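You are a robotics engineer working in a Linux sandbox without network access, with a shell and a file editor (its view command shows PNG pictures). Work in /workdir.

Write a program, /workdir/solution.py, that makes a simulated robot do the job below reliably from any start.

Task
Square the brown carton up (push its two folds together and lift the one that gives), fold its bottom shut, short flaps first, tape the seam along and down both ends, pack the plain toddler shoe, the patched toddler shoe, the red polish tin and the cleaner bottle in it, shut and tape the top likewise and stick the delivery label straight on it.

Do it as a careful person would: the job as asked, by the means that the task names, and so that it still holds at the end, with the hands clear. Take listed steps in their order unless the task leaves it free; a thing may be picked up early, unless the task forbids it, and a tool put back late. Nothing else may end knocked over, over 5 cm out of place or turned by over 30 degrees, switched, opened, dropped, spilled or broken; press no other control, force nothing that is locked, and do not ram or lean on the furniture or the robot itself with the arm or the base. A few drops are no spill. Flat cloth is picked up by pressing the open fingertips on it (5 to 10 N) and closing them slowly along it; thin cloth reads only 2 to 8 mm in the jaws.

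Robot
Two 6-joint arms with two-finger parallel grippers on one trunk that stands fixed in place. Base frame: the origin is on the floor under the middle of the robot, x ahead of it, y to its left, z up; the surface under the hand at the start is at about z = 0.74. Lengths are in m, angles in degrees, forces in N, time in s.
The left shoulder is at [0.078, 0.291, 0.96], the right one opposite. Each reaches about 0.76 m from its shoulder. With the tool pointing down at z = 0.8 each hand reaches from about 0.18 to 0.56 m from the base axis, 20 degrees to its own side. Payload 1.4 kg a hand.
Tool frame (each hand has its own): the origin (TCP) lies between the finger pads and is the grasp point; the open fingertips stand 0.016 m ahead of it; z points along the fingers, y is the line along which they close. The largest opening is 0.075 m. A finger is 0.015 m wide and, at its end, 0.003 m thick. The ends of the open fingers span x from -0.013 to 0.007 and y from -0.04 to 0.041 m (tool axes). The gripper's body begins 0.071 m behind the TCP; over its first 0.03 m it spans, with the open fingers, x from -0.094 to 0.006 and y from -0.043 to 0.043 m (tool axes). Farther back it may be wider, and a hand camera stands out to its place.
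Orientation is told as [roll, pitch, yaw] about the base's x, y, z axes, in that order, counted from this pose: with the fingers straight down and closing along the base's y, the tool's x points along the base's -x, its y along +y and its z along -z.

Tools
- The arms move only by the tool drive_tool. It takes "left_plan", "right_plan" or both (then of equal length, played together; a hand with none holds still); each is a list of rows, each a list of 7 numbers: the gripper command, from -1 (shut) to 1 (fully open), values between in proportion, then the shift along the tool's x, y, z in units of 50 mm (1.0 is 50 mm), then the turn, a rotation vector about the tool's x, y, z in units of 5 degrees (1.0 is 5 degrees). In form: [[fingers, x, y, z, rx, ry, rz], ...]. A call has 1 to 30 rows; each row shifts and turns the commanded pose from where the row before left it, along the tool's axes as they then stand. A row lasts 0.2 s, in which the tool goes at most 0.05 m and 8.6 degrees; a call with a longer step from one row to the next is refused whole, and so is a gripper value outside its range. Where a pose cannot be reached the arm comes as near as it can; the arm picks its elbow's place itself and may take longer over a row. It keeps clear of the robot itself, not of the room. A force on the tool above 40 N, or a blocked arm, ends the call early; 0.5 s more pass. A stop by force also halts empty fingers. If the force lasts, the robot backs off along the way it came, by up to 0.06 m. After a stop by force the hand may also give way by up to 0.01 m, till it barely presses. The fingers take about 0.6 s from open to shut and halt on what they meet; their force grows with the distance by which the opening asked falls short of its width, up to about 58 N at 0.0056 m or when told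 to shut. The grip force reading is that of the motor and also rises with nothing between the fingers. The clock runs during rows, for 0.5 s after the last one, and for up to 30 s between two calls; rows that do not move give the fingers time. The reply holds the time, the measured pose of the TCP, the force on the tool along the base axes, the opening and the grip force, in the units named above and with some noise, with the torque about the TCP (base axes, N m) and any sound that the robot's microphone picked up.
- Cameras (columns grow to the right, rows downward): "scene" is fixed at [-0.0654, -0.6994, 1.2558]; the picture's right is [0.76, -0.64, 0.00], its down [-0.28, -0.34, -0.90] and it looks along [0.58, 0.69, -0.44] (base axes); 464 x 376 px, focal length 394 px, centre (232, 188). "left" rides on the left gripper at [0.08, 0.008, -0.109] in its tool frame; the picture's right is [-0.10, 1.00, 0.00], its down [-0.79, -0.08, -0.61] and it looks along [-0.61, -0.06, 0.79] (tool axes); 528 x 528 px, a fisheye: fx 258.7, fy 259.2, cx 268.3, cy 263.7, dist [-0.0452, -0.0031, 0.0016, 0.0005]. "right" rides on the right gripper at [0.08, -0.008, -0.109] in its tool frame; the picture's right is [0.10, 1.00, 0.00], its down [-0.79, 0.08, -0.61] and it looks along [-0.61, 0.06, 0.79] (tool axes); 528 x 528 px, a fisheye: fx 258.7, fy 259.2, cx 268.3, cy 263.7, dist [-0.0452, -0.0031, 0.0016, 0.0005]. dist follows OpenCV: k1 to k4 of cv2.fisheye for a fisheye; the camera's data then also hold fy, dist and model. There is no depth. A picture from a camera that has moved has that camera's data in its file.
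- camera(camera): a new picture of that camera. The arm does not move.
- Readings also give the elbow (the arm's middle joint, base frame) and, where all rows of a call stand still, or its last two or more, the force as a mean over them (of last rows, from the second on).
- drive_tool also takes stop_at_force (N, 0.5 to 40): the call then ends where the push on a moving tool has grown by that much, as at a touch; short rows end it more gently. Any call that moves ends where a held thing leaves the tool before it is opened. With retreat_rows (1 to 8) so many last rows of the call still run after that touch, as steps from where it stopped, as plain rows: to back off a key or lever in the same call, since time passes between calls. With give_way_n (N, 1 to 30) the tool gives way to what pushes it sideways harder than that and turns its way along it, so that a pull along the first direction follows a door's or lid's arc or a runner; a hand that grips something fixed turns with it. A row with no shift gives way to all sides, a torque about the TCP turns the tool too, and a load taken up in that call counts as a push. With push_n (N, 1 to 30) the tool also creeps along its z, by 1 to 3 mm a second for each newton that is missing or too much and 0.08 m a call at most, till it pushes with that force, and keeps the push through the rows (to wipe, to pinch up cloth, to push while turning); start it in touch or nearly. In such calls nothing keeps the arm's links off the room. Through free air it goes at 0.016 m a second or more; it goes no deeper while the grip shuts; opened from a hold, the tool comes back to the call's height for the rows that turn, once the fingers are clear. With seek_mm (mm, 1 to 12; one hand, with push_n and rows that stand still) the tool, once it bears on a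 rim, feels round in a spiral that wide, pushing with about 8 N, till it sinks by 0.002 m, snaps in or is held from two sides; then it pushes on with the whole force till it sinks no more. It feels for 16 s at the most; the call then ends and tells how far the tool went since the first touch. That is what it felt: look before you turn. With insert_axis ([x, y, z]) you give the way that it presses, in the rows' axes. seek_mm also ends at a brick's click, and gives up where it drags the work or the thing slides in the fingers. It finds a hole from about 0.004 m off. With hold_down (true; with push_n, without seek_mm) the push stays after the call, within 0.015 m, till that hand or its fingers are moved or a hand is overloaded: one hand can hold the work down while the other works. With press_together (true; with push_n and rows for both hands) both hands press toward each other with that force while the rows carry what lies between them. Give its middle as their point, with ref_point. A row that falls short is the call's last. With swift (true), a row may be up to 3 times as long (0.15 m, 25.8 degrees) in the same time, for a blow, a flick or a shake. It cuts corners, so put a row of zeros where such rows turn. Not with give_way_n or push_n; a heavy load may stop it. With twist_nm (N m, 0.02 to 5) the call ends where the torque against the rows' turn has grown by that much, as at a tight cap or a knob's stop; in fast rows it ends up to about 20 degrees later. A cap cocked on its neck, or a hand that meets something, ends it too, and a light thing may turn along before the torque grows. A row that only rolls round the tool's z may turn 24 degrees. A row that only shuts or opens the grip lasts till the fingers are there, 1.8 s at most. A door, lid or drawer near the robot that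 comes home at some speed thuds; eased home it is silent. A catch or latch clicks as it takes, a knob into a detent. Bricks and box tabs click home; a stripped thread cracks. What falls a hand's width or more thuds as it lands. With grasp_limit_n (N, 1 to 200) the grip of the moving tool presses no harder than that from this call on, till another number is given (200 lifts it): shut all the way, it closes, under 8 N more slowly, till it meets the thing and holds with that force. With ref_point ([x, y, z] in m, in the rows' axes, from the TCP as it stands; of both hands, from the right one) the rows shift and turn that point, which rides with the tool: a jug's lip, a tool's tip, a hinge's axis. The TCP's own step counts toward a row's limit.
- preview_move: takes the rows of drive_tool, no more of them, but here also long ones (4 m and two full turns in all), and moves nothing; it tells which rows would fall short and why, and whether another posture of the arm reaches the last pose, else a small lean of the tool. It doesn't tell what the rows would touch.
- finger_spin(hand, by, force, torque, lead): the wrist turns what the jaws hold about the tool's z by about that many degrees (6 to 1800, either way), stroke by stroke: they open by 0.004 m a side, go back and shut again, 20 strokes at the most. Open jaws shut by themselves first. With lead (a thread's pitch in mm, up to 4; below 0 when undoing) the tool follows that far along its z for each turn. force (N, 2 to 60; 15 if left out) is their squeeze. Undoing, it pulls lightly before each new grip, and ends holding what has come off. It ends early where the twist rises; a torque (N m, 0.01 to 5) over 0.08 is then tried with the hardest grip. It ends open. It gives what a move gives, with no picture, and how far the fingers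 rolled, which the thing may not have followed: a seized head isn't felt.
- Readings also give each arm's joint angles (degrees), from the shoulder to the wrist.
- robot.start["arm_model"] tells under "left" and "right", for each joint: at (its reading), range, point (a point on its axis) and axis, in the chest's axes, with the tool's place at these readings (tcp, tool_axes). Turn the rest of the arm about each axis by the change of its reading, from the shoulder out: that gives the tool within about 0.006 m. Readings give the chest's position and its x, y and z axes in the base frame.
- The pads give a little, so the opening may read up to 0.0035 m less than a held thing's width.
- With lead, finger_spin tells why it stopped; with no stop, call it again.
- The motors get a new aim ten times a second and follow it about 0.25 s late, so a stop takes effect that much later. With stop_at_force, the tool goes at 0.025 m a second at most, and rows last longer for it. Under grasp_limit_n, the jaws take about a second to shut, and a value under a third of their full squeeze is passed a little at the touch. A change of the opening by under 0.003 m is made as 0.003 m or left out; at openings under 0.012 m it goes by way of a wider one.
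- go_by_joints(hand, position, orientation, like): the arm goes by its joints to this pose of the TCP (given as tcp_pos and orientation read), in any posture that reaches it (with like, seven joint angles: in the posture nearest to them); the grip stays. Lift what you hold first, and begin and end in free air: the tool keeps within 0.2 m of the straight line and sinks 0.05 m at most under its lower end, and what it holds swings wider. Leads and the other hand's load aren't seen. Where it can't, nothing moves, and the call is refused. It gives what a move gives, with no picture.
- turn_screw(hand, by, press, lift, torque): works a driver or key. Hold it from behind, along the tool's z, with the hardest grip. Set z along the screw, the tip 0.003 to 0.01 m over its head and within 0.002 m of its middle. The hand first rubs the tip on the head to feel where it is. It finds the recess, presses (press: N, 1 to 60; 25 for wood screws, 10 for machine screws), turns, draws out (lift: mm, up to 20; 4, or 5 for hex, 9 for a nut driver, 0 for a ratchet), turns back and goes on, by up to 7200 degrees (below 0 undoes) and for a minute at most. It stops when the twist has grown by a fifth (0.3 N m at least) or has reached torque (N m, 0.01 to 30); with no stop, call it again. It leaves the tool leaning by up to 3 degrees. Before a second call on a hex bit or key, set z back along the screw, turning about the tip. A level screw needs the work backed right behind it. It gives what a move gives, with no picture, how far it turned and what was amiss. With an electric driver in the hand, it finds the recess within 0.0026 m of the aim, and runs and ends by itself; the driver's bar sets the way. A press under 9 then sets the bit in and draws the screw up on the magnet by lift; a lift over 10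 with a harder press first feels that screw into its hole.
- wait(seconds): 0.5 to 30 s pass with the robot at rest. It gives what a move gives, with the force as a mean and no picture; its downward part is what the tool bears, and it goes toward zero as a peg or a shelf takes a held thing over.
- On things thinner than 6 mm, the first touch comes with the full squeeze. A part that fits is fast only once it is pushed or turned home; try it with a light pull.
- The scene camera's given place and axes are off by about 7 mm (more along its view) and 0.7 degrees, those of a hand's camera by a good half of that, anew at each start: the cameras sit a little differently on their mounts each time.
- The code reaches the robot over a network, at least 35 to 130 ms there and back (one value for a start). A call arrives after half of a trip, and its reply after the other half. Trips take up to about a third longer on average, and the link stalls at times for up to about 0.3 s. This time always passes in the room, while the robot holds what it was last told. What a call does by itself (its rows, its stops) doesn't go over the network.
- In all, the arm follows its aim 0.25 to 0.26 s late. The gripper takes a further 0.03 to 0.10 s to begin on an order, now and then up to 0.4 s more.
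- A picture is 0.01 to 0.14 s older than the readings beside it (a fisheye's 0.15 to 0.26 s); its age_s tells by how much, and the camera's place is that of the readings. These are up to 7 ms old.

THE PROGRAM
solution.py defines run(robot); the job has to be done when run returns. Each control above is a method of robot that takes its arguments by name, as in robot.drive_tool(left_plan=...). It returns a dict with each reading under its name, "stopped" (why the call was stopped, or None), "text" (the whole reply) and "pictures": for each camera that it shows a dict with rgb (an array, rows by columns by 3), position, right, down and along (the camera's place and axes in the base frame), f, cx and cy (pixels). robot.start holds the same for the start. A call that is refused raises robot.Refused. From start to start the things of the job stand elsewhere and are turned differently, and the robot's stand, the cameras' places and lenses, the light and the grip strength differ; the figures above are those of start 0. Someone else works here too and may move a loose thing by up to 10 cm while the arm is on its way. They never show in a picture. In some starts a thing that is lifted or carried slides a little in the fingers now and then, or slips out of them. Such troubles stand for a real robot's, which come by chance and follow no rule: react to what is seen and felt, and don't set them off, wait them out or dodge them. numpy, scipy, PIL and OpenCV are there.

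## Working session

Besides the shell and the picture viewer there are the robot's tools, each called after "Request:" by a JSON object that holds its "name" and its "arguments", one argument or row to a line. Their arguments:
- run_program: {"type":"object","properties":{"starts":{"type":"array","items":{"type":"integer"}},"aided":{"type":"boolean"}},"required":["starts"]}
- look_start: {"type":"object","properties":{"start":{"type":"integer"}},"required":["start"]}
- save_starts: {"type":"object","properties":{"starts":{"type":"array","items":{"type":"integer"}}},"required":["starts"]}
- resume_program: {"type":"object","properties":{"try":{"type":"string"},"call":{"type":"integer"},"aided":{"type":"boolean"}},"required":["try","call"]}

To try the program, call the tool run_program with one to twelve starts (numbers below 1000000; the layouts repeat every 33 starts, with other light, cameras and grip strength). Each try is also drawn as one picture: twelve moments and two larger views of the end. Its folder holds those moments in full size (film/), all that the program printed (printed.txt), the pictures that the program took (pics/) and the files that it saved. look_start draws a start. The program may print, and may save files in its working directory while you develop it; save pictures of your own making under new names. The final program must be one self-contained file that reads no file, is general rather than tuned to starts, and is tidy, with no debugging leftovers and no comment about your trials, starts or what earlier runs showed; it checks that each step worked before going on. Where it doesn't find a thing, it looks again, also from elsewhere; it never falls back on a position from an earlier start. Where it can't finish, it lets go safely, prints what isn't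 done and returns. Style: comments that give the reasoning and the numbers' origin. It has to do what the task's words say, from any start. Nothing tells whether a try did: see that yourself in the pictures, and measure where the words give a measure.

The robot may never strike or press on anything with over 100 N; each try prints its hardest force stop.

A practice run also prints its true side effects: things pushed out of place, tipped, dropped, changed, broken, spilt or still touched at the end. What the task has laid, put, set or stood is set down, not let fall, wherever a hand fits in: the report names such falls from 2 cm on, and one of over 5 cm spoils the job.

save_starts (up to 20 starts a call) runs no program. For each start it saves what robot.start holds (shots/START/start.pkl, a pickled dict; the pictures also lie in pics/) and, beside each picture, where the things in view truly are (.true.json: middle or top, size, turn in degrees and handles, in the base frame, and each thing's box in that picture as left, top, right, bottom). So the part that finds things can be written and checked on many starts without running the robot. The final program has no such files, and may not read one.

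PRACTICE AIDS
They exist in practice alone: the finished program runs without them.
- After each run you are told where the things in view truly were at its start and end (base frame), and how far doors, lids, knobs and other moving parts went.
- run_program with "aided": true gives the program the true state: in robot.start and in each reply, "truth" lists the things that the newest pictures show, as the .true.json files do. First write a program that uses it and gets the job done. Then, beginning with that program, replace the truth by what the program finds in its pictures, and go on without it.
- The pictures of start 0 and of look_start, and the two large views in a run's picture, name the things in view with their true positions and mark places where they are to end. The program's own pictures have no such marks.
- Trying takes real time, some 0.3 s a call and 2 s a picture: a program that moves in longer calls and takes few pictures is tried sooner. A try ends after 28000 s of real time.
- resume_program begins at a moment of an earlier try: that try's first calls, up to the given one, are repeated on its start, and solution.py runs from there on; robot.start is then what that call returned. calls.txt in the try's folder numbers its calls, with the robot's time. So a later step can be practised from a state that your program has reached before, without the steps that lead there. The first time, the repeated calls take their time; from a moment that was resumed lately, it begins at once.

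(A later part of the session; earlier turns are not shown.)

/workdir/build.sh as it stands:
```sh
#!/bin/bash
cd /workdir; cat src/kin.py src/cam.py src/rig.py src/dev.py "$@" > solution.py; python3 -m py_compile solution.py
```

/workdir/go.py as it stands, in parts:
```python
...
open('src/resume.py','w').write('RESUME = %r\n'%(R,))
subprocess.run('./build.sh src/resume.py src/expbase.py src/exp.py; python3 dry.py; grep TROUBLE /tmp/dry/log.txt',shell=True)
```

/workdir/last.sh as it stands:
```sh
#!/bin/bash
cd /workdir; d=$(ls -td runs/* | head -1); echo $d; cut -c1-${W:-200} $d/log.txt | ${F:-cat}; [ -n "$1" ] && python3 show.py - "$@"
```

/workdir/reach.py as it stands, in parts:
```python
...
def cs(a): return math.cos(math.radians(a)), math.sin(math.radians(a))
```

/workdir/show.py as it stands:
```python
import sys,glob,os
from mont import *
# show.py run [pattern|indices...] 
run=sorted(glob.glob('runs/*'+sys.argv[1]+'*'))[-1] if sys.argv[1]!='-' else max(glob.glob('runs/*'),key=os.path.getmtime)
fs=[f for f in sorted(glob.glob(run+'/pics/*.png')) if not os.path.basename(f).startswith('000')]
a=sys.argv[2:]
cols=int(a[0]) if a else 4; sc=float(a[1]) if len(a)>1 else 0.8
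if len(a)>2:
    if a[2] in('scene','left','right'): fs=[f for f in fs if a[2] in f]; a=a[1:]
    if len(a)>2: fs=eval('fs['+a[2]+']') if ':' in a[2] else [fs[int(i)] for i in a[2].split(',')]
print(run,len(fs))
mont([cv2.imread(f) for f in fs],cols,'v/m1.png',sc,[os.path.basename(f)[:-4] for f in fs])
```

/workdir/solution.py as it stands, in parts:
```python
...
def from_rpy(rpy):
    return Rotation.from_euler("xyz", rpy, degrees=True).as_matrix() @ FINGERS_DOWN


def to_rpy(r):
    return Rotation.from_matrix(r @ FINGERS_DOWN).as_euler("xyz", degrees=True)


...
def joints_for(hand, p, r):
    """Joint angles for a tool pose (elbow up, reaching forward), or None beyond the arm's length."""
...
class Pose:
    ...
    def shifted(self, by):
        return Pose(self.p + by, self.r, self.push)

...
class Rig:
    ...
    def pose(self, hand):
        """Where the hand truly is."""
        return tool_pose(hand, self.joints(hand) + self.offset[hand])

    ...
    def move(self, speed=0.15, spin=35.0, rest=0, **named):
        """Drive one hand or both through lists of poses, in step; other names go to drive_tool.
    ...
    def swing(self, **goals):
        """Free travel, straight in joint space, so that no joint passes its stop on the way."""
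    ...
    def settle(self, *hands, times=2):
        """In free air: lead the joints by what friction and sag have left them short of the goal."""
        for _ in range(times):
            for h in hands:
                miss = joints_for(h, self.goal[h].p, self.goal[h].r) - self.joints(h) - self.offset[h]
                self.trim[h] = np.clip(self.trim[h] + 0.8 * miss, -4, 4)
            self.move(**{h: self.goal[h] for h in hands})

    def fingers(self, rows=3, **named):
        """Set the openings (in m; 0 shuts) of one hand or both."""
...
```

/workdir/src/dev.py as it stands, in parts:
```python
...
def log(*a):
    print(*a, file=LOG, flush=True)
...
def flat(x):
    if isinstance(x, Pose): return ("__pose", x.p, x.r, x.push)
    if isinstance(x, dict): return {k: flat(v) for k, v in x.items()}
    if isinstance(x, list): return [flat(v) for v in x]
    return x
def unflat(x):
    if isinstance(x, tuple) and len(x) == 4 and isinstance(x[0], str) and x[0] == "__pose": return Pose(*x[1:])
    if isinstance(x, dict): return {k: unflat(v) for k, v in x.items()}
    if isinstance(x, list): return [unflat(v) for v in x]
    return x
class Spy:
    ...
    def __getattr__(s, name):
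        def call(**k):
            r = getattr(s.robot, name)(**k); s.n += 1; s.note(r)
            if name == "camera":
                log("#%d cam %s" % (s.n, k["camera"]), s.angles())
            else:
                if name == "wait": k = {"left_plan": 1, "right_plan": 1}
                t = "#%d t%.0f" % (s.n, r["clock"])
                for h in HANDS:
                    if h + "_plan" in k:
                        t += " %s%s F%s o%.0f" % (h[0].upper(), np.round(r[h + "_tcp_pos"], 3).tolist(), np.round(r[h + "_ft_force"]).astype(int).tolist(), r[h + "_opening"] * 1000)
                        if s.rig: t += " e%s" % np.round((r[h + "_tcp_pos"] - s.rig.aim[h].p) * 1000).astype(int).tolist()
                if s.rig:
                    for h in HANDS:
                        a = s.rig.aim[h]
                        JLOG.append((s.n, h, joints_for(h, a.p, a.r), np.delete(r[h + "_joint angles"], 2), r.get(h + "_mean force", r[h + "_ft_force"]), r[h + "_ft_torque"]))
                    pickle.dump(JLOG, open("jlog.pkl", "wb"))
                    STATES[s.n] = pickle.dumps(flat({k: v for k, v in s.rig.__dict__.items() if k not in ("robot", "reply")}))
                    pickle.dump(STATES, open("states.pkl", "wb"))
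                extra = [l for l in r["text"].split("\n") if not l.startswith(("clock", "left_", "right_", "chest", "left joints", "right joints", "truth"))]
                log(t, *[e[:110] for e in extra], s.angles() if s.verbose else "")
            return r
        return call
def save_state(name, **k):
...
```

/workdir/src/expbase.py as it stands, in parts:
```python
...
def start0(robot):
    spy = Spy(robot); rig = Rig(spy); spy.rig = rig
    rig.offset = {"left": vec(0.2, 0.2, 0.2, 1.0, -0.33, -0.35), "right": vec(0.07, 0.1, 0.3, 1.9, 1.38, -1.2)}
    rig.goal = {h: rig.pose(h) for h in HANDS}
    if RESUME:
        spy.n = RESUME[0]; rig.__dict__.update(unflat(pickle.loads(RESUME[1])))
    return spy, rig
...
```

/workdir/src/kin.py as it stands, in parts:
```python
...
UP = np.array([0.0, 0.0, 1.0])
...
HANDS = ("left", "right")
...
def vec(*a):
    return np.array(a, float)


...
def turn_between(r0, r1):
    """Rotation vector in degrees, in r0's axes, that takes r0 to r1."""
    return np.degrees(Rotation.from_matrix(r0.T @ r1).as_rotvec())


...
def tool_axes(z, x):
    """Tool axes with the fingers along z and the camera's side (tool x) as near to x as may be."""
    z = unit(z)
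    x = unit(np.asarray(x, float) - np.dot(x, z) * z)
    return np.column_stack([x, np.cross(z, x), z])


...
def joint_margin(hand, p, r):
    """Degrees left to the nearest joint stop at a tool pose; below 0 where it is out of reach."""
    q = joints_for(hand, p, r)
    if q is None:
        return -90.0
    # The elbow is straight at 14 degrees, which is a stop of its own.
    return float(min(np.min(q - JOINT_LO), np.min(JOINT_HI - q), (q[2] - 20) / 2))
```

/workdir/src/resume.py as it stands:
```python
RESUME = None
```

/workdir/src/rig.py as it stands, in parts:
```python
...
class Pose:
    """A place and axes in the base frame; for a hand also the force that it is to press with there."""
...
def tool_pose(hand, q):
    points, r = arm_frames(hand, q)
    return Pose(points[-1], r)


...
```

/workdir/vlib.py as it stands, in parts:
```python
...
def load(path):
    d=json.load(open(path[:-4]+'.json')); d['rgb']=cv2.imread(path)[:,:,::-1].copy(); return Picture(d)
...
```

View /workdir/v/m1.png

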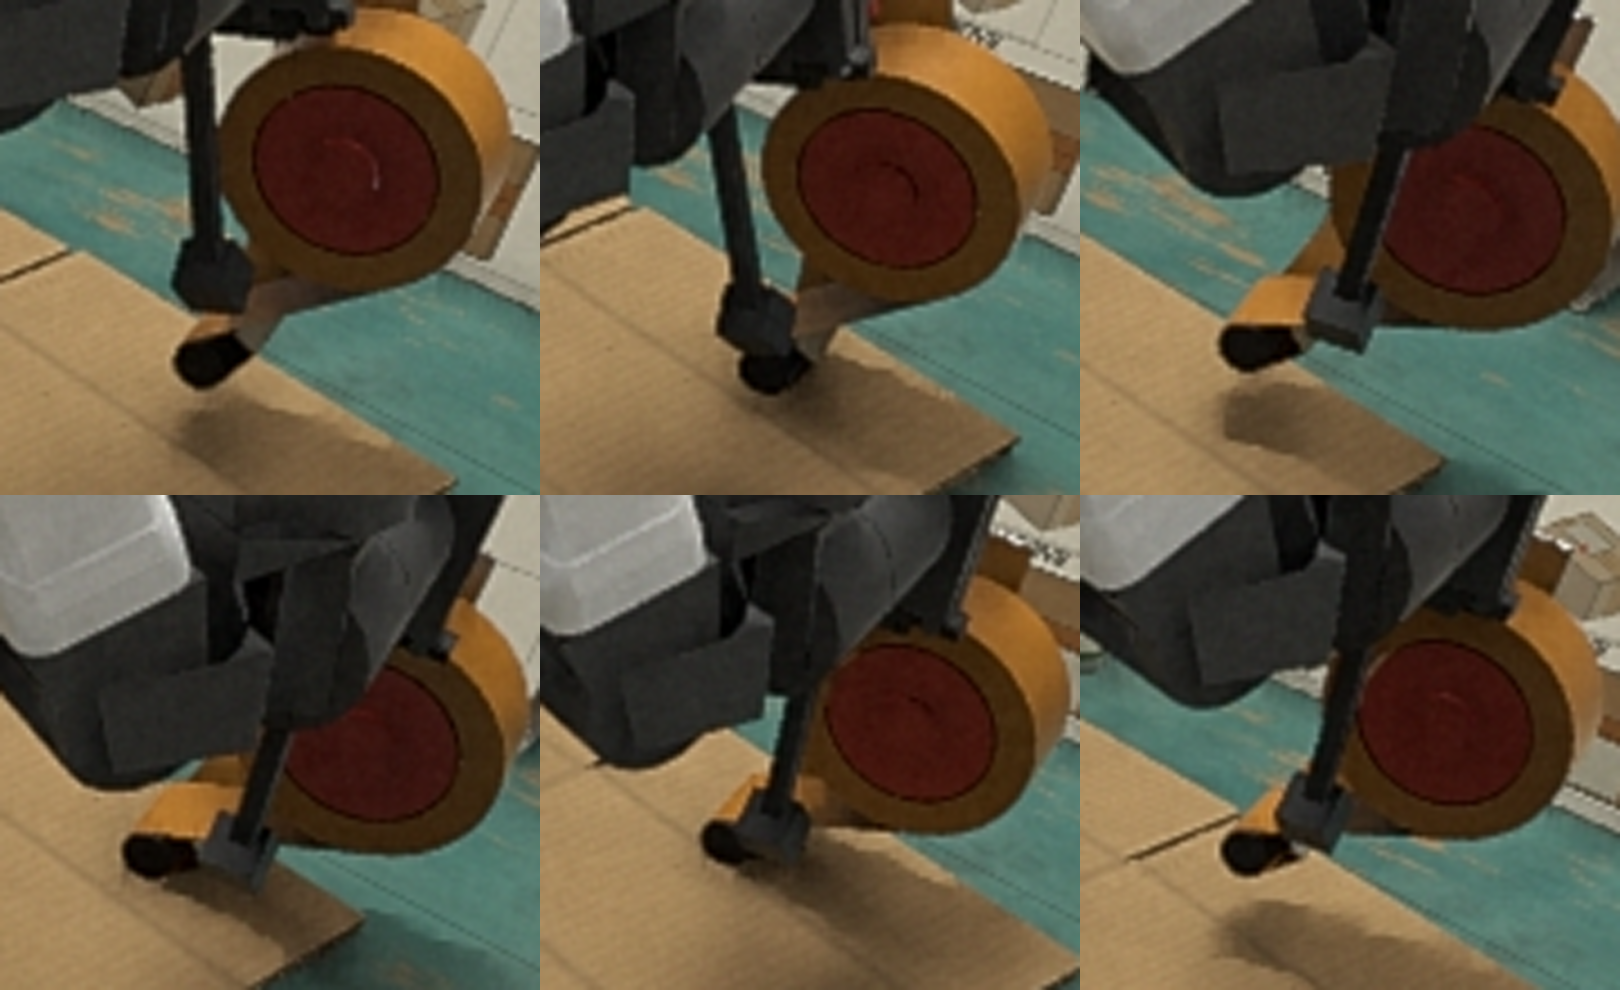

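```bash
cd /workdir && ls runs; cut -c1-230 runs/016_start0/log.txt | tail -32; grep -n "def exp" -A45 runs/016_start0/solution.py | head -80; tail -5 runs/016_start0/calls.txt | cut -c1-200
```

```text
002_start1
004_start0
005_start0
006_start0
006_start11
006_start8
007_start0
008_start0
009_start0
010_start0
011_start0
012_start0
013_start0
014_start0
015_start0
016_start0
017_start0
018_start0
019_start0
020_start0
#1 t56 R[0.282, -0.159, 1.034] F[2, 2, 0] o3 e[0, 2, -2]  babf=-14.1 batf=-1.3 letf=-1.3 lew=28.6 riw=28.6 C[0.278, -0.097, 0.862] y-93 t56
#2 cam scene  babf=-14.1 batf=-1.3 letf=-1.3 lew=28.6 riw=28.6 C[0.278, -0.097, 0.862] y-93 t56
#3 t57 R[0.282, -0.16, 1.011] F[2, 2, 3] o3 e[-1, 1, 1]  babf=-12.9 batf=-1.3 frtf=1.5 letf=-1.3 lew=15.6 riw=15.6 C[0.306, -0.087, 0.859] y-93 t58
#4 t58 R[0.312, -0.162, 1.016] F[-3, -1, 0] o3 e[-2, -1, 0]  babf=-12.6 batf=-1.3 frtf=1.5 letf=-1.3 lew=17.4 riw=17.4 C[0.327, -0.089, 0.861] y-94 t59
#5 t60 R[0.352, -0.162, 1.018] F[-4, -1, 1] o3 e[-2, 0, 2]  babf=-9.2 batf=-1.2 frtf=2.3 lew=14.2 riw=14.2 C[0.362, -0.085, 0.868] y-94 t66
#6 t61 R[0.396, -0.164, 1.02] F[-4, -3, 10] o3 e[1, -2, 8]  babf=2.2 batf=-1.2 frtf=2.3 lew=10.9 ribf=-1.4 riw=10.9 C[0.398, -0.085, 0.878] y-94 t79
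#7 t63 R[0.432, -0.166, 1.017] F[-3, -2, 12] o3 e[7, -3, 11]  babf=13.4 batf=-1.2 frtf=2.3 lew=13 ribf=-11.8 riw=13 C[0.421, -0.086, 0.881] y-94 t88
#8 t64 R[0.452, -0.164, 1.016] F[-6, -3, 12] o3 e[6, -2, 12]  babf=15.2 batf=1.1 lew=16.7 ribf=-13.2 riw=16.7 C[0.427, -0.087, 0.882] y-94 t90
#9 cam scene  babf=15.2 batf=1.1 lew=16.7 ribf=-13.1 riw=16.7 C[0.427, -0.087, 0.882] y-94 t90
#10 t65 R[0.447, -0.163, 1.005] F[3, 1, 2] o50 e[1, 0, 2]  babf=2.1 batf=1.1 lew=18.2 ribf=-1.2 riw=18.2 C[0.417, -0.086, 0.881] y-94 t86
58 61.3 s drive_tool
59 62.6 s drive_tool
60 63.8 s drive_tool
61 63.9 s camera
62 65.4 s drive_tool
```

View /workdir/runs/016_start0/film.png

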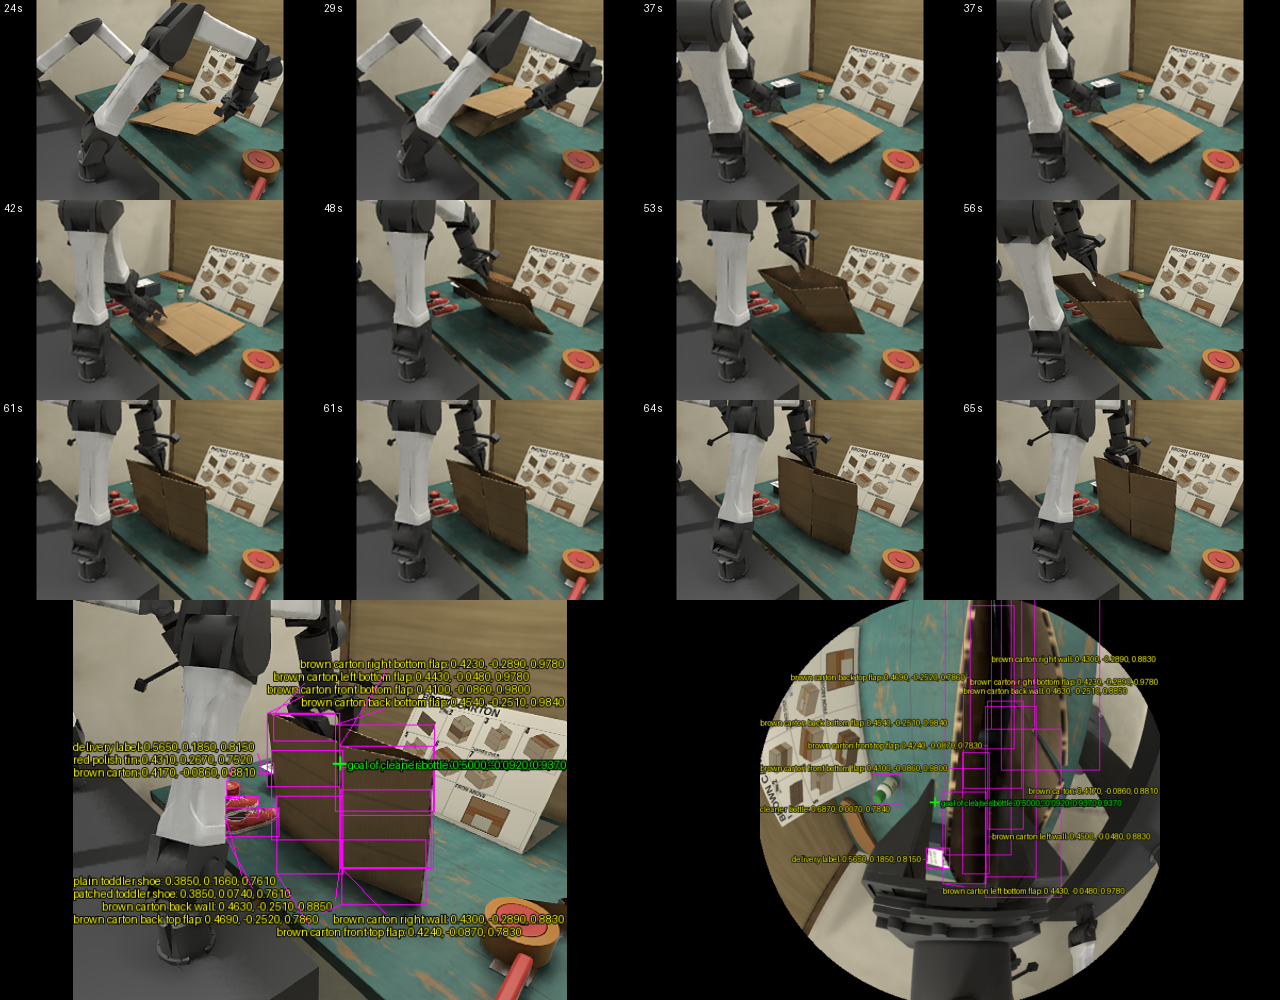

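```bash
cd /workdir && cat reach.py && cat > t1.py <<'E'
exec(open('reach.py').read())
L,W=.24,.17
def corners(c,yaw,th):
    e=vec(*cs(yaw),0); g=vec(*cs(yaw+th),0); c=vec(c[0],c[1],0)
    A=c-L/2*e-W/2*g
    return A,A+L*e,A+L*e+W*g,A+W*g,e,g
def pinch(p,along,tilt,flip):
    z=-UP*cs(tilt)[0]+along*cs(tilt)[1]
    return Pose(p,tool_axes(z,along*flip))
for c in ((.33,-.13),(.36,-.15),(.33,-.18),(.4,-.15)):
  print(c)
  for hand in HANDS:
    out=[]
    for flip in (1,-1):
      for tilt in range(-45,50,15):
        for u in (.04,.085,.13):
          m=[]
          for th in (17,50,90,130):
            A,B,C,D,e,g=corners(c,-90,th)
            P=pinch((A if hand=='left' else B)+u*g+UP*1.0,g,tilt,flip)
            m.append(round(joint_margin(hand,P.p,P.r)))
          out.append((min(m),flip,tilt,u,m))
    print(' ',hand,sorted(out)[::-1][:4])
E
python3 t1.py
```

```text
exec(open('/workdir/src/kin.py').read()); exec(open('/workdir/src/cam.py').read()); exec(open('/workdir/src/rig.py').read())
np.set_printoptions(precision=3, suppress=True, linewidth=200)
def cs(a): return math.cos(math.radians(a)), math.sin(math.radians(a))
(0.33, -0.13)
  left [(-1, -1, 30, 0.13, [27, 27, 24, -1]), (-2, -1, 15, 0.13, [5, 5, 4, -2]), (-2, -1, 0, 0.04, [-2, -2, -2, -2]), (-3, -1, 45, 0.13, [38, 39, 34, -3])]
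  right [(12, -1, 30, 0.13, [12, 29, 39, 36]), (11, -1, 15, 0.13, [11, 18, 22, 21]), (10, -1, 45, 0.13, [10, 41, 50, 51]), (8, -1, 15, 0.085, [8, 17, 22, 20])]
(0.36, -0.15)
  left [(-10, -1, 45, 0.13, [33, 34, 29, -10]), (-10, -1, 30, 0.13, [19, 20, 17, -10]), (-12, -1, 0, 0.04, [-12, -12, -12, -12]), (-14, -1, 15, 0.085, [7, 8, 1, -14])]
  right [(15, -1, 45, 0.13, [15, 46, 51, 49]), (14, -1, 30, 0.13, [14, 31, 40, 35]), (11, -1, 15, 0.13, [11, 18, 21, 19]), (9, -1, 30, 0.085, [9, 28, 39, 33])]
(0.33, -0.18)
  left [(-15, -1, 0, 0.04, [-14, -14, -15, -15]), (-19, -1, 30, 0.13, [19, 19, 15, -19]), (-26, -1, 45, 0.13, [33, 33, 26, -26]), (-48, 1, 30, 0.13, [-41, -48, -4, -12])]
  right [(20, -1, 45, 0.13, [20, 47, 49, 47]), (18, -1, 30, 0.13, [18, 33, 40, 33]), (13, -1, 15, 0.13, [13, 19, 22, 19]), (12, -1, 30, 0.085, [12, 29, 37, 29])]
(0.4, -0.15)
  left [(-58, 1, 45, 0.13, [-35, -58, -17, -6]), (-58, 1, 30, 0.13, [-32, -58, -15, -10]), (-90, 1, 45, 0.085, [-31, -58, -11, -90]), (-90, 1, 45, 0.04, [-26, -57, -4, -90])]
  right [(16, -1, 45, 0.13, [16, 43, 47, 45]), (13, -1, 30, 0.13, [13, 31, 37, 34]), (9, -1, 30, 0.085, [9, 29, 40, 33]), (9, -1, 15, 0.13, [9, 15, 18, 16])]
```

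```bash
cd /workdir && cat >> src/expbase.py <<'E'
L,W=.24,.17
def corners(c,yaw,th):
    e=vec(*cs(yaw),0); g=vec(*cs(yaw+th),0); c=vec(c[0],c[1],0)
    A=c-L/2*e-W/2*g
    return A,A+L*e,A+L*e+W*g,A+W*g,e,g
def pinch(p,along,tilt,flip=-1):
    z=-UP*cs(tilt)[0]+along*cs(tilt)[1]
    return Pose(p,tool_axes(z,along*flip))
def standing(spy):
    c=spy.truth["brown carton"]; th=spy.now.get("left wall",spy.now.get("right wall"))["now"]
    return vec(*c["centre"][:2],0)+W/2*vec(*cs(c["yaw"]+th),0), c["yaw"], th
E
cat > src/exp.py <<'E'
def exp(spy, rig):
    rig.grip = {"left": -1, "right": -1}
    P = rig.pose("right")
    rig.move(speed=0.06, right=[P.shifted(vec(0,0,0.0)), P.shifted(vec(-0.05,-0.01,-0.002)), P.shifted(vec(-0.115,-0.02,-0.006))], rest=3)
    rig.move(speed=0.03, right=P.shifted(vec(-0.10,-0.02,-0.008)), rest=3)
    spy.camera(camera="scene")
    rig.fingers(right=0.016, left=0.03)
    rig.move(speed=0.05, right=rig.goal["right"].shifted(-0.05*rig.goal["right"].r[:,2]))
    spy.camera(camera="scene")
    c, yaw, th = standing(spy); log(c, yaw, th)
    def P(h, c, yaw, th, back=0):
        A,B,C,D,e,g = corners(c,yaw,th)
        p = pinch((A if h == "left" else B)+0.10*g+UP*1.003, g, 30)
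        return p.shifted(back*UP)
    rig.fingers(right=0.03)
    rig.swing(right=P("right", c, yaw, th, 0.05))
    rig.swing(left=P("left", c, yaw, th, 0.05))
    rig.settle("left", "right")
    rig.move(speed=0.05, left=P("left", c, yaw, th), right=P("right", c, yaw, th))
    rig.fingers(left=0, right=0)
    spy.camera(camera="scene")
    c1 = vec(0.34, -0.10, 0)
    def go(a, b, ca, cb):
        k = np.linspace(0, 1, 8)[1:]
        rig.move(speed=0.06, spin=20, rest=3, **{h: [P(h, ca+(cb-ca)*s, yaw, a+(b-a)*s) for s in k] for h in HANDS})
    go(th, 90, c, c1); spy.camera(camera="scene")
    spy.wait(seconds=5)
    rig.fingers(left=0.075, right=0.075); spy.camera(camera="scene"); spy.wait(seconds=5); spy.camera(camera="scene")
E
cat > dry.py <<'E'
# dry-run against an ideal kinematic robot (checks reach and row limits only)
import pickle,sys,os,numpy as np,copy,glob
src=open('/workdir/solution.py').read()
start=pickle.load(open('/workdir/shots/0/start.pkl','rb'))
os.makedirs('/tmp/dry',exist_ok=True); os.chdir('/tmp/dry')
ns={}; exec(compile(src,'/workdir/solution.py','exec'),ns); K=type('K',(),{k:staticmethod(v) if callable(v) and not isinstance(v,type) else v for k,v in ns.items() if not k.startswith('__')})
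class Fake:
    class Refused(Exception): pass
    def __init__(s): s.start=start; s.r=dict(start); s.r['text']=''; s.r['stopped']=None; s.P={h:K.Pose(start[h+'_tcp_pos'],K.from_rpy(start[h+'_orientation'])) for h in K.HANDS}; s.n=0
    def camera(s,**k): return s.r
    def wait(s,**k): return s.r
    def drive_tool(s,**k):
        s.r=dict(s.r); s.n+=1
        for h in K.HANDS:
            for row in k.get(h+'_plan',[]):
                row=np.array(row); assert np.linalg.norm(row[1:4])<=1 and np.linalg.norm(row[4:])<=8.6/5,row
                s.P[h]=s.P[h]@K.Pose(row[1:4]*0.05,K.Rotation.from_rotvec(np.radians(row[4:]*5)).as_matrix()); s.r[h+'_opening']=(row[0]+1)*0.0375
            s.r[h+'_tcp_pos']=s.P[h].p; s.r[h+'_orientation']=K.to_rpy(s.P[h].r); s.r[h+'_joint angles']=np.insert(K.joints_for(h,s.P[h].p,s.P[h].r),2,0)
        return s.r
if ns.get('RESUME'):
    st=ns['unflat'](pickle.loads(ns['RESUME'][1]))
    for h in K.HANDS: start[h+'_tcp_pos']=st['aim'][h].p; start[h+'_orientation']=K.to_rpy(st['aim'][h].r)
    start['truth']=list(st.get('_truth',{}).values())
f=Fake(); ns['run'](f); print('dry ok',f.n)
E
python3 - <<'E'
import re
s=open('src/dev.py').read()
s=s.replace('''STATES[s.n] = pickle.dumps(flat({k: v for k, v in s.rig.__dict__.items() if k not in ("robot", "reply")}))
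                    pickle.dump(STATES, open("states.pkl", "wb"))''','pass')
s=s.replace('''            return r
        return call''','''            if s.rig:
                STATES[s.n] = pickle.dumps(flat({**{k: v for k, v in s.rig.__dict__.items() if k not in ("robot", "reply")}, "_truth": s.truth}))
                pickle.dump(STATES, open("states.pkl", "wb"))
            return r
        return call''')
open('src/dev.py','w').write(s)
s=open('src/expbase.py').read()
s=s.replace("rig.__dict__.update(unflat(pickle.loads(RESUME[1])))","rig.__dict__.update(unflat(pickle.loads(RESUME[1]))); spy.truth = {**rig.__dict__.pop('_truth', {}), **spy.truth}")
open('src/expbase.py','w').write(s)
E
echo "RESUME=None" > src/resume.py; ./build.sh src/resume.py src/expbase.py src/exp.py
```

```text
(no output)
```

Request:
{"name": "resume_program", "arguments": {
  "try": "runs/016_start0",
  "call": 61,
  "aided": true
}}

```text
start 0: the program ran to its end; ended at 74 s after 7 calls; force stops 0; side effects: parcel front bottom is still touched; picture: runs/021_start0/film.png
truly, at the start (base frame, m): plain toddler shoe middle [0.385, 0.166, 0.761], turned -88.0 degrees; brown carton inside top [0.426, -0.129, 0.828], turned -95.0 degrees; patched toddler shoe middle [0.385, 0.074, 0.761], turned -91.0 degrees; red polish tin middle [0.431, 0.267, 0.752], turned 167.0 degrees; cleaner bottle middle [0.687, 0.007, 0.784], turned 69.0 degrees; delivery label middle [0.565, 0.185, 0.815], turned -90.0 degrees; brown carton left bottom flap middle [0.384, -0.089, 0.749], turned to 0.0 degrees (shut 90.0, open 0.0); brown carton front bottom flap middle [0.377, -0.124, 0.742], turned to 0.0 degrees (shut 90.0, open 0.0); brown carton left wall middle [0.479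, -0.098, 0.749], turned to 2.0 degrees (shut 90.0, open 0.0); brown carton back bottom flap middle [0.361, -0.293, 0.752], turned to 0.0 degrees (shut 90.0, open 0.0); brown carton right bottom flap middle [0.362, -0.328, 0.745], turned to -0.0 degrees (shut 90.0, open 0.0); label feeder middle [0.591, 0.185, 0.777], turned -90.0 degrees; brown carton back wall middle [0.459, -0.302, 0.752], turned to 178.0 degrees (shut 90.0, open 0.0); brown carton left top flap middle [0.573, -0.107, 0.749], turned to 0.0 degrees (shut 90.0, open 0.0); brown carton right wall middle [0.456, -0.337, 0.745], turned to 2.0 degrees (shut 90.0, open 0.0); brown carton front top flap middle [0.574, -0.142, 0.742], turned to 0.0 degrees (shut 90.0, open 0.0)
truly, at the end (base frame, m): brown carton middle [0.261, -0.085, 0.807], turned -94.0 degrees; plain toddler shoe middle [0.385, 0.166, 0.761], turned -88.0 degrees; brown carton inside top [0.259, -0.085, 0.907], turned -94.0 degrees; patched toddler shoe middle [0.385, 0.074, 0.761], turned -91.0 degrees; red polish tin middle [0.431, 0.267, 0.752], turned 167.0 degrees; cleaner bottle middle [0.687, 0.007, 0.784], turned 69.0 degrees; delivery label middle [0.565, 0.185, 0.815], turned -90.0 degrees; brown carton back wall middle [0.258, -0.254, 0.821], turned to 175.9 degrees (shut 90.0, open 0.0); brown carton back bottom flap middle [0.171, -0.249, 0.868], turned to -0.2 degrees (shut 90.0, open 0.0); brown carton right wall middle [0.251, -0.29, 0.812], turned to 4.1 degrees (shut 90.0, open 0.0); brown carton right bottom flap middle [0.167, -0.284, 0.858], turned to 0.6 degrees (shut 90.0, open 0.0); brown carton front bottom flap middle [0.174, -0.079, 0.854], turned to 0.3 degrees (shut 90.0, open 0.0); brown carton left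 wall middle [0.268, -0.05, 0.816], turned to 4.1 degrees (shut 90.0, open 0.0); brown carton left bottom flap middle [0.185, -0.044, 0.861], turned to 0.1 degrees (shut 90.0, open 0.0); brown carton back top flap middle [0.344, -0.26, 0.774], turned to 0.4 degrees (shut 90.0, open 0.0); brown carton right top flap middle [0.334, -0.295, 0.767], turned to -0.0 degrees (shut 90.0, open 0.0)
truly, parts that move: brown carton left bottom flap turns from 90 (shut) to 0 (open) degrees: 0 at the start, 0 to 0.1 on the way, 0.1 at the end; brown carton front bottom flap turns from 90 (shut) to 0 (open) degrees: 0 at the start, -0.8 to 0.3 on the way, 0.3 at the end; brown carton left wall turns from 90 (shut) to 0 (open) degrees: 2 at the start, 2 to 28.3 on the way, 4.1 at the end; brown carton back bottom flap turns from 90 (shut) to 0 (open) degrees: 0 at the start, -14.2 to 13.7 on the way, -0.2 at the end; brown carton right bottom flap turns from 90 (shut) to 0 (open) degrees: -0 at the start, -11 to 0.6 on the way, 0.6 at the end; brown carton back wall turns from 90 (shut) to 0 (open) degrees: 178 at the start, 151.7 to 178 on the way, 175.9 at the end; brown carton left top flap turns from 90 (shut) to 0 (open) degrees: 0 at the start, -1.4 to 0 on the way, -1.3 at the end; brown carton right wall turns from 90 (shut) to 0 (open) degrees: 2 at the start, 2 to 28.3 on the way, 4.1 at the end
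```

```bash
cd /workdir && ./last.sh 4 1.0 scene
```

```text
runs/021_start0
#1 t67 R[0.346, -0.178, 1.011] F[0, 2, 18] o3 e[19, 5, 6]  babf=9.3 frtf=2.2 lew=7.2 ribf=-8.3 riw=7.2 C[0.362, -0.094, 0.882] y-93 t81
#2 t69 R[0.359, -0.179, 1.011] F[-4, 5, 21] o3 e[17, 5, 7]  babf=11.6 frtf=2.2 lew=8.3 ribf=-10.5 riw=8.3 C[0.369, -0.094, 0.882] y-93 t84
#3 cam scene  babf=11.6 frtf=2.2 lew=8.3 ribf=-10.5 riw=8.3 C[0.369, -0.094, 0.882] y-93 t84
#4 t70 L[0.354, 0.197, 0.994] F[2, 0, 1] o30 e[0, 1, 0] R[0.346, -0.182, 0.998] F[2, 2, 2] o16 e[4, 2, -6]  lew=14.8 ritf=-1.4 riw=14.8 C[0.342, -0.09, 0.874] y-94 t71
#5 t72 R[0.335, -0.183, 1.044] F[0, 0, -2] o16 e[4, 0, -8]  lew=15.8 ritf=-1.4 riw=15.8 C[0.289, -0.086, 0.843] y-94 t47
#6 cam scene  lew=15.8 riw=15.8 C[0.263, -0.085, 0.811] y-94 t30
[ 0.2804 -0.1682  0.    ] -94.0 15.8
#7 t74 R[0.335, -0.183, 1.045] F[0, 0, -1] o30 e[4, 0, -7]  lew=4.1 riw=4.1 C[0.261, -0.085, 0.807] y-94 t28
TROUBLE the right hand cannot reach [ 0.271 -0.271  1.052] [ 17.5722  -7.9779  95.0234  87.7287 112.6361  51.4937]
runs/021_start0 3
```

View /workdir/v/m1.png

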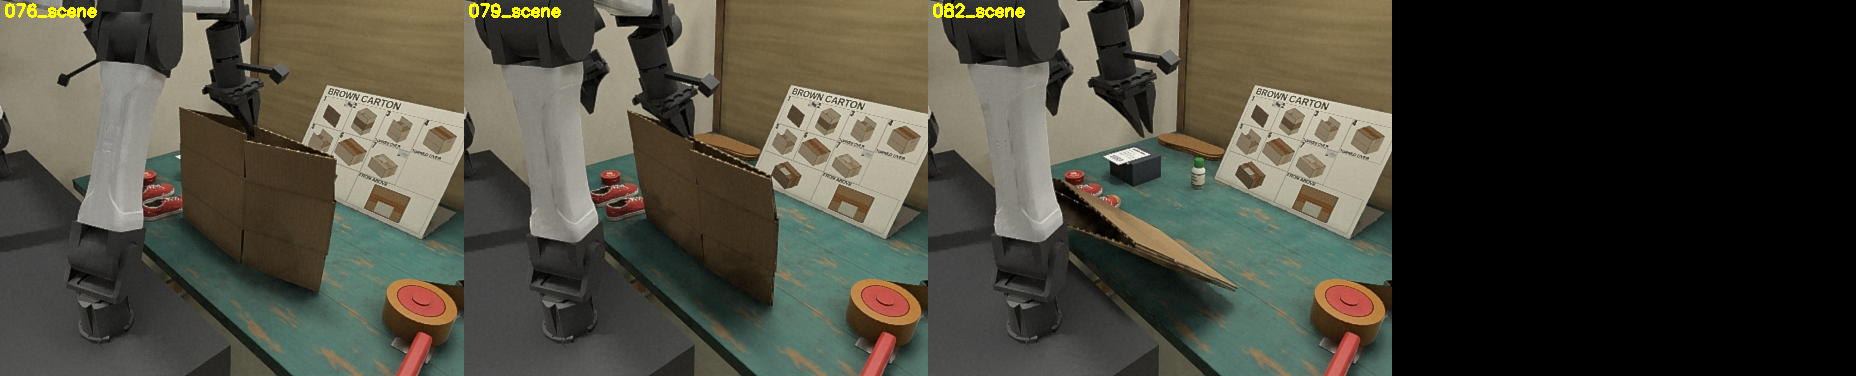

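```bash
cd /workdir && python3 - <<'E'
s=open('src/exp.py').read()
a=s.index('    rig.move(speed=0.06, right=[P'); b=s.index('    spy.camera')
s=s[:a]+'''    rig.move(speed=0.04, right=P.shifted(vec(-0.005,0,0.012)), rest=3)
    P2 = Pose(P.p+vec(-0.10,-0.0,0.014), P.r)
    rig.move(speed=0.05, right=P2, rest=5)
    for k in range(1,4): rig.move(speed=0.02, right=P2.shifted(-0.005*k*UP), rest=3)
'''+s[b:]
s=s.replace("back*UP)","-back*p.r[:,2]*0.5+back*UP*0.4)")
open('src/exp.py','w').write(s)
E
./build.sh src/resume.py src/expbase.py src/exp.py
```

```text
(no output)
```

Request:
{"name": "resume_program", "arguments": {
  "try": "runs/016_start0",
  "call": 61,
  "aided": true
}}

```text
start 0: the program ran to its end; ended at 78 s after 10 calls; force stops 0; side effects: parcel right bottom is still touched; picture: runs/022_start0/film.png
truly, at the start (base frame, m): plain toddler shoe middle [0.385, 0.166, 0.761], turned -88.0 degrees; brown carton inside top [0.426, -0.129, 0.828], turned -95.0 degrees; patched toddler shoe middle [0.385, 0.074, 0.761], turned -91.0 degrees; red polish tin middle [0.431, 0.267, 0.752], turned 167.0 degrees; cleaner bottle middle [0.687, 0.007, 0.784], turned 69.0 degrees; delivery label middle [0.565, 0.185, 0.815], turned -90.0 degrees; brown carton left bottom flap middle [0.384, -0.089, 0.749], turned to 0.0 degrees (shut 90.0, open 0.0); brown carton front bottom flap middle [0.377, -0.124, 0.742], turned to 0.0 degrees (shut 90.0, open 0.0); brown carton left wall middle [0.479, -0.098, 0.749], turned to 2.0 degrees (shut 90.0, open 0.0); brown carton back bottom flap middle [0.361, -0.293, 0.752], turned to 0.0 degrees (shut 90.0, open 0.0); brown carton right bottom flap middle [0.362, -0.328, 0.745],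 turned to -0.0 degrees (shut 90.0, open 0.0); label feeder middle [0.591, 0.185, 0.777], turned -90.0 degrees; brown carton back wall middle [0.459, -0.302, 0.752], turned to 178.0 degrees (shut 90.0, open 0.0); brown carton left top flap middle [0.573, -0.107, 0.749], turned to 0.0 degrees (shut 90.0, open 0.0); brown carton right wall middle [0.456, -0.337, 0.745], turned to 2.0 degrees (shut 90.0, open 0.0); brown carton front top flap middle [0.574, -0.142, 0.742], turned to 0.0 degrees (shut 90.0, open 0.0)
truly, at the end (base frame, m): brown carton middle [0.251, -0.079, 0.81], turned -95.0 degrees; plain toddler shoe middle [0.385, 0.166, 0.761], turned -88.0 degrees; brown carton inside top [0.252, -0.079, 0.91], turned -95.0 degrees; patched toddler shoe middle [0.385, 0.074, 0.761], turned -91.0 degrees; red polish tin middle [0.431, 0.267, 0.752], turned 167.0 degrees; cleaner bottle middle [0.687, 0.007, 0.784], turned 69.0 degrees; delivery label middle [0.565, 0.185, 0.815], turned -90.0 degrees; brown carton back wall middle [0.246, -0.248, 0.825], turned to 175.7 degrees (shut 90.0, open 0.0); brown carton back bottom flap middle [0.161, -0.241, 0.874], turned to 0.4 degrees (shut 90.0, open 0.0); brown carton front bottom flap middle [0.166, -0.072, 0.86], turned to 0.3 degrees (shut 90.0, open 0.0); brown carton left wall middle [0.259, -0.044, 0.819], turned to 4.3 degrees (shut 90.0, open 0.0); brown carton left bottom flap middle [0.177, -0.037, 0.867], turned to 0.1 degrees (shut 90.0, open 0.0); brown carton right wall middle [0.238, -0.283, 0.816], turned to 4.3 degrees (shut 90.0, open 0.0); brown carton right bottom flap middle [0.156, -0.277, 0.864], turned to 0.1 degrees (shut 90.0, open 0.0); brown carton back top flap middle [0.331, -0.255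, 0.775], turned to 0.6 degrees (shut 90.0, open 0.0); brown carton front top flap middle [0.337, -0.086, 0.762], turned to 1.5 degrees (shut 90.0, open 0.0)
truly, parts that move: brown carton left bottom flap turns from 90 (shut) to 0 (open) degrees: 0 at the start, 0 to 0.1 on the way, 0.1 at the end; brown carton front bottom flap turns from 90 (shut) to 0 (open) degrees: 0 at the start, 0 to 0.3 on the way, 0.3 at the end; brown carton left wall turns from 90 (shut) to 0 (open) degrees: 2 at the start, 2 to 26.1 on the way, 4.3 at the end; brown carton back bottom flap turns from 90 (shut) to 0 (open) degrees: 0 at the start, -2.5 to 13.7 on the way, 0.4 at the end; brown carton right bottom flap turns from 90 (shut) to 0 (open) degrees: -0 at the start, -11 to 0.1 on the way, 0.1 at the end; brown carton back wall turns from 90 (shut) to 0 (open) degrees: 178 at the start, 153.9 to 178 on the way, 175.7 at the end; brown carton left top flap turns from 90 (shut) to 0 (open) degrees: 0 at the start, -1.4 to 0 on the way, -1.4 at the end; brown carton right wall turns from 90 (shut) to 0 (open) degrees: 2 at the start, 2 to 26.1 on the way, 4.3 at the end
```

```bash
cd /workdir && ./last.sh 4 1.0 scene
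```

```text
runs/022_start0
#1 t65 R[0.44, -0.162, 1.016] F[0, 0, 1] o3 e[2, 2, -8]  babf=10 batf=1.1 letf=-1.4 lew=26.1 ribf=-7.4 riw=26.1 C[0.385, -0.092, 0.881] y-94 t88
#2 t69 R[0.348, -0.162, 1.02] F[3, 1, 2] o3 e[7, 2, -5]  babf=-2.5 batf=1.1 frtf=2.4 lew=17.3 ribf=-1.5 riw=17.3 C[0.337, -0.087, 0.876] y-94 t75
#3 t70 R[0.347, -0.163, 1.018] F[2, 0, 7] o3 e[5, 1, -3]  batf=1.1 frtf=2.5 lew=14.5 ribf=-1.5 riw=14.5 C[0.341, -0.087, 0.877] y-94 t77
#4 t72 R[0.348, -0.164, 1.015] F[1, -2, 10] o3 e[6, -1, 0]  babf=3.5 batf=1.1 frtf=2.5 lew=12.1 ribf=-2.6 riw=12.1 C[0.347, -0.087, 0.879] y-94 t80
#5 t74 R[0.351, -0.166, 1.013] F[-1, -2, 16] o3 e[9, -2, 3]  babf=7.8 batf=1.1 frtf=2.5 lew=10.2 ribf=-6.7 ritf=-1.3 riw=10.2 C[0.355, -0.087, 0.88] y-94 t83
#6 cam scene  babf=7.8 batf=1.1 frtf=2.5 lew=10.2 ribf=-6.7 ritf=-1.3 riw=10.2 C[0.355, -0.087, 0.88] y-94 t83
#7 t75 L[0.355, 0.197, 0.994] F[2, 0, 2] o30 e[0, 1, 0] R[0.346, -0.162, 1.006] F[0, 0, 1] o16 e[5, 1, -5]  babf=1.2 batf=1.1 frtf=1.9 lew=15.2 riw=15.2 C[0.337, -0.086, 0.876] y-95 t75
#8 t77 R[0.334, -0.16, 1.053] F[0, -1, -1] o16 e[4, 2, -6]  frtf=1.4 lew=5 riw=5 C[0.251, -0.079, 0.81] y-95 t29
#9 cam scene  frtf=1.4 lew=4 riw=4 C[0.253, -0.079, 0.813] y-95 t30
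[ 0.2515 -0.164   0.    ] -95.0 4.0
#10 t78 R[0.334, -0.161, 1.053] F[3, 1, 1] o30 e[4, 2, -6]  frtf=1.5 lew=4.3 riw=4.3 C[0.251, -0.079, 0.81] y-95 t30
TROUBLE the right hand cannot reach [ 0.267 -0.224  1.055] [ 30.1168  -2.2568  89.8594  88.105  104.633   11.4991]
runs/022_start0 3
```

```bash
cd /workdir && cat fitk.py; cat > t2.py <<'E'
exec(open('reach.py').read())
import pickle,sys
J=pickle.load(open(sys.argv[1],'rb'))
for n,h,qa,q,F,T in J:
    if qa is None or np.linalg.norm(F)<8: continue
    P=tool_pose(h,q); tau=[]
    for s in np.eye(6):
        Q=tool_pose(h,q+0.01*s); d=math.radians(0.01)
        tau.append((Q.p-P.p)/d@F+P.r@np.radians(turn_between(P.r,Q.r))/d@T)
    print(n,h[0],np.round(F),'lag',np.round(q-qa,1),'tau',np.round(tau,2),'k',np.round(np.array(tau)/np.radians(q-qa)))
E
python3 t2.py runs/020_start0/jlog.pkl; grep "^#14" runs/020_start0/log.txt; cat runs/020_start0/printed.txt | head
```

```text
exec(open('/workdir/reach.py').read())
import pickle,sys
def jac(h,q):
    T=tool_pose(h,q); J=np.zeros((6,6))
    for i in range(6):
        d=np.zeros(6); d[i]=1e-3; U=tool_pose(h,q+d)
        J[:3,i]=(U.p-T.p)/math.radians(1e-3); J[3:,i]=T.r@turn_between(T.r,U.r)/1e-3
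    return J
for f in sys.argv[1:]:
  L=pickle.load(open(f,'rb'))
  for hand in HANDS:
    D=[];Tq=[]
    for n,h,qa,qr,F,T in L:
        if h==hand and qa is not None: D.append(np.radians(qr-qa)); Tq.append(jac(h,np.array(qr)).T@np.r_[F,T])
    D=np.array(D);Tq=np.array(Tq)
    for i in range(6):
        if np.ptp(D[:,i])<1e-3: continue
        k,b=np.polyfit(D[:,i],Tq[:,i],1); print(hand,i+1,'k %.1f b %.2f rms %.2f range %.1f deg'%(k,b,np.std(Tq[:,i]-k*D[:,i]-b),np.degrees(np.ptp(D[:,i]))))
14 l [-3.  2. 14.] lag [ 0.2 -5.  -3.2 -6.1 -0.4  0.5] tau [ 0.22 -6.29 -2.87 -0.16 -0.09  0.01] k [69. 73. 51.  1. 13.  2.]
15 l [-3.  2. 14.] lag [ 0.   0.  -0.1  0.1  0.   0.1] tau [ 0.1  -6.22 -2.66  0.02 -0.08  0.02] k [  303. -7913.  1103.    11. -2570.    12.]
17 l [-3.  2. 14.] lag [ 0.   0.  -0.1  0.1  0.   0.1] tau [-0.08 -6.15 -2.69 -0.03 -0.04  0.04] k [ -250. -7832.  1114.   -17. -1158.    29.]
18 l [-2.  2. 14.] lag [ 0.   0.  -0.1  0.1  0.   0.1] tau [ 0.12 -6.1  -2.8  -0.16 -0.06  0.01] k [  379. -7757.  1159.   -95. -2085.     7.]
18 r [ 0. -2.  8.] lag [ 0.7 -2.3  3.2 -3.   1.   1.6] tau [-0.67 -3.39 -2.74 -1.51  0.22  0.03] k [-58.  86. -48.  29.  13.   1.]
19 l [-3.  2. 14.] lag [ 0.   0.  -0.1 -0.   0.  -0. ] tau [ 0.03 -5.96 -2.6  -0.03 -0.06  0.04] k [   93. -7581.  1077.   473. -1898.  -135.]
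19 r [-1.  0. 20.] lag [  0.6  -2.3   2.9 -13.3   0.5   1.5] tau [-0.04 -8.38 -6.13 -3.89  0.02  0.1 ] k [  -4.  205. -122.   17.    3.    4.]
20 l [-2.  2. 13.] lag [ 0.  -0.3 -0.2 -0.  -0.1  0.1] tau [ 0.08 -6.03 -2.88 -0.29 -0.07 -0.  ] k [ 236. 1355.  694. 5368.   41.   -3.]
20 r [-1. -0. 34.] lag [  0.7  -3.6   2.6 -27.9   0.7   1.7] tau [ -0.2  -14.99 -11.33  -7.49   0.36  -0.16] k [ -17.  237. -247.   15.   31.   -5.]
23 l [-2.  1.  9.] lag [ 0.  -0.5 -0.3  0.3  0.   0.1] tau [ 0.15 -3.87 -1.66 -0.01 -0.09  0.02] k [  456.   487.   282.    -1. -2940.    15.]
23 r [-3.  0. 30.] lag [ -0.3  -1.9  -1.1 -25.3  -0.1  -1.2] tau [  0.01 -13.49  -9.59  -6.6    0.08  -0.12] k [ -3. 407. 496.  15. -48.   6.]
24 r [ 6. -3. 22.] lag [  0.1  -2.   -0.8 -25.    1.7  -5.9] tau [-1.62 -9.72 -9.05 -5.17  0.86 -0.47] k [-1233.   273.   631.    12.    29.     5.]
25 r [ 4. -4. 20.] lag [ -0.   -1.7  -1.4 -25.    1.8  -7.3] tau [-1.8  -8.83 -7.99 -4.76  0.81 -0.45] k [32563.   306.   327.    11.    26.     4.]
33 r [-1. -1. 13.] lag [ 0.1  0.  -0.6 -3.   0.1  3.2] tau [-0.52 -5.58 -3.7  -1.89  0.05  0.88] k [ -247. -9250.   346.    36.    24.    16.]
34 r [-1. -2. 18.] lag [-0.2 -0.4 -0.8 -7.9  0.3  5.5] tau [-1.01 -8.02 -5.34 -2.79  0.26  1.23] k [ 321. 1086.  395.   20.   45.   13.]
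35 r [-1. -2. 18.] lag [-0.2 -0.4 -0.8 -7.9  0.4  5.5] tau [-0.93 -8.02 -5.4  -2.83  0.25  1.25] k [ 297. 1085.  399.   21.   33.   13.]
37 r [ 2. -2. 16.] lag [-0.3 -0.2 -1.  -8.4  1.5  4.7] tau [-1.07 -7.19 -5.6  -2.86  0.68  0.99] k [ 178. 1654.  312.   20.   26.   12.]
38 r [ 2. -4. 16.] lag [-0.5 -0.2 -0.8 -9.4  1.5  4.3] tau [-1.57 -7.09 -5.72 -2.91  0.72  0.83] k [ 178. 1924.  395.   18.   28.   11.]
39 r [ 2. -3. 15.] lag [-0.3 -0.5 -0.8 -9.6  1.2  4.4] tau [-1.54 -6.44 -5.22 -2.85  0.64  0.76] k [254. 816. 376.  17.  32.  10.]
#14 t35 L[0.446, -0.032, 0.766] F[-3, 2, 14] o1 e[49, -46, 57] stops so far: 1, the hardest at 51 N stopped in row 15 (left hand): the force on the tool passed its limit at 51 N (the readings are from after the  lew=2
```

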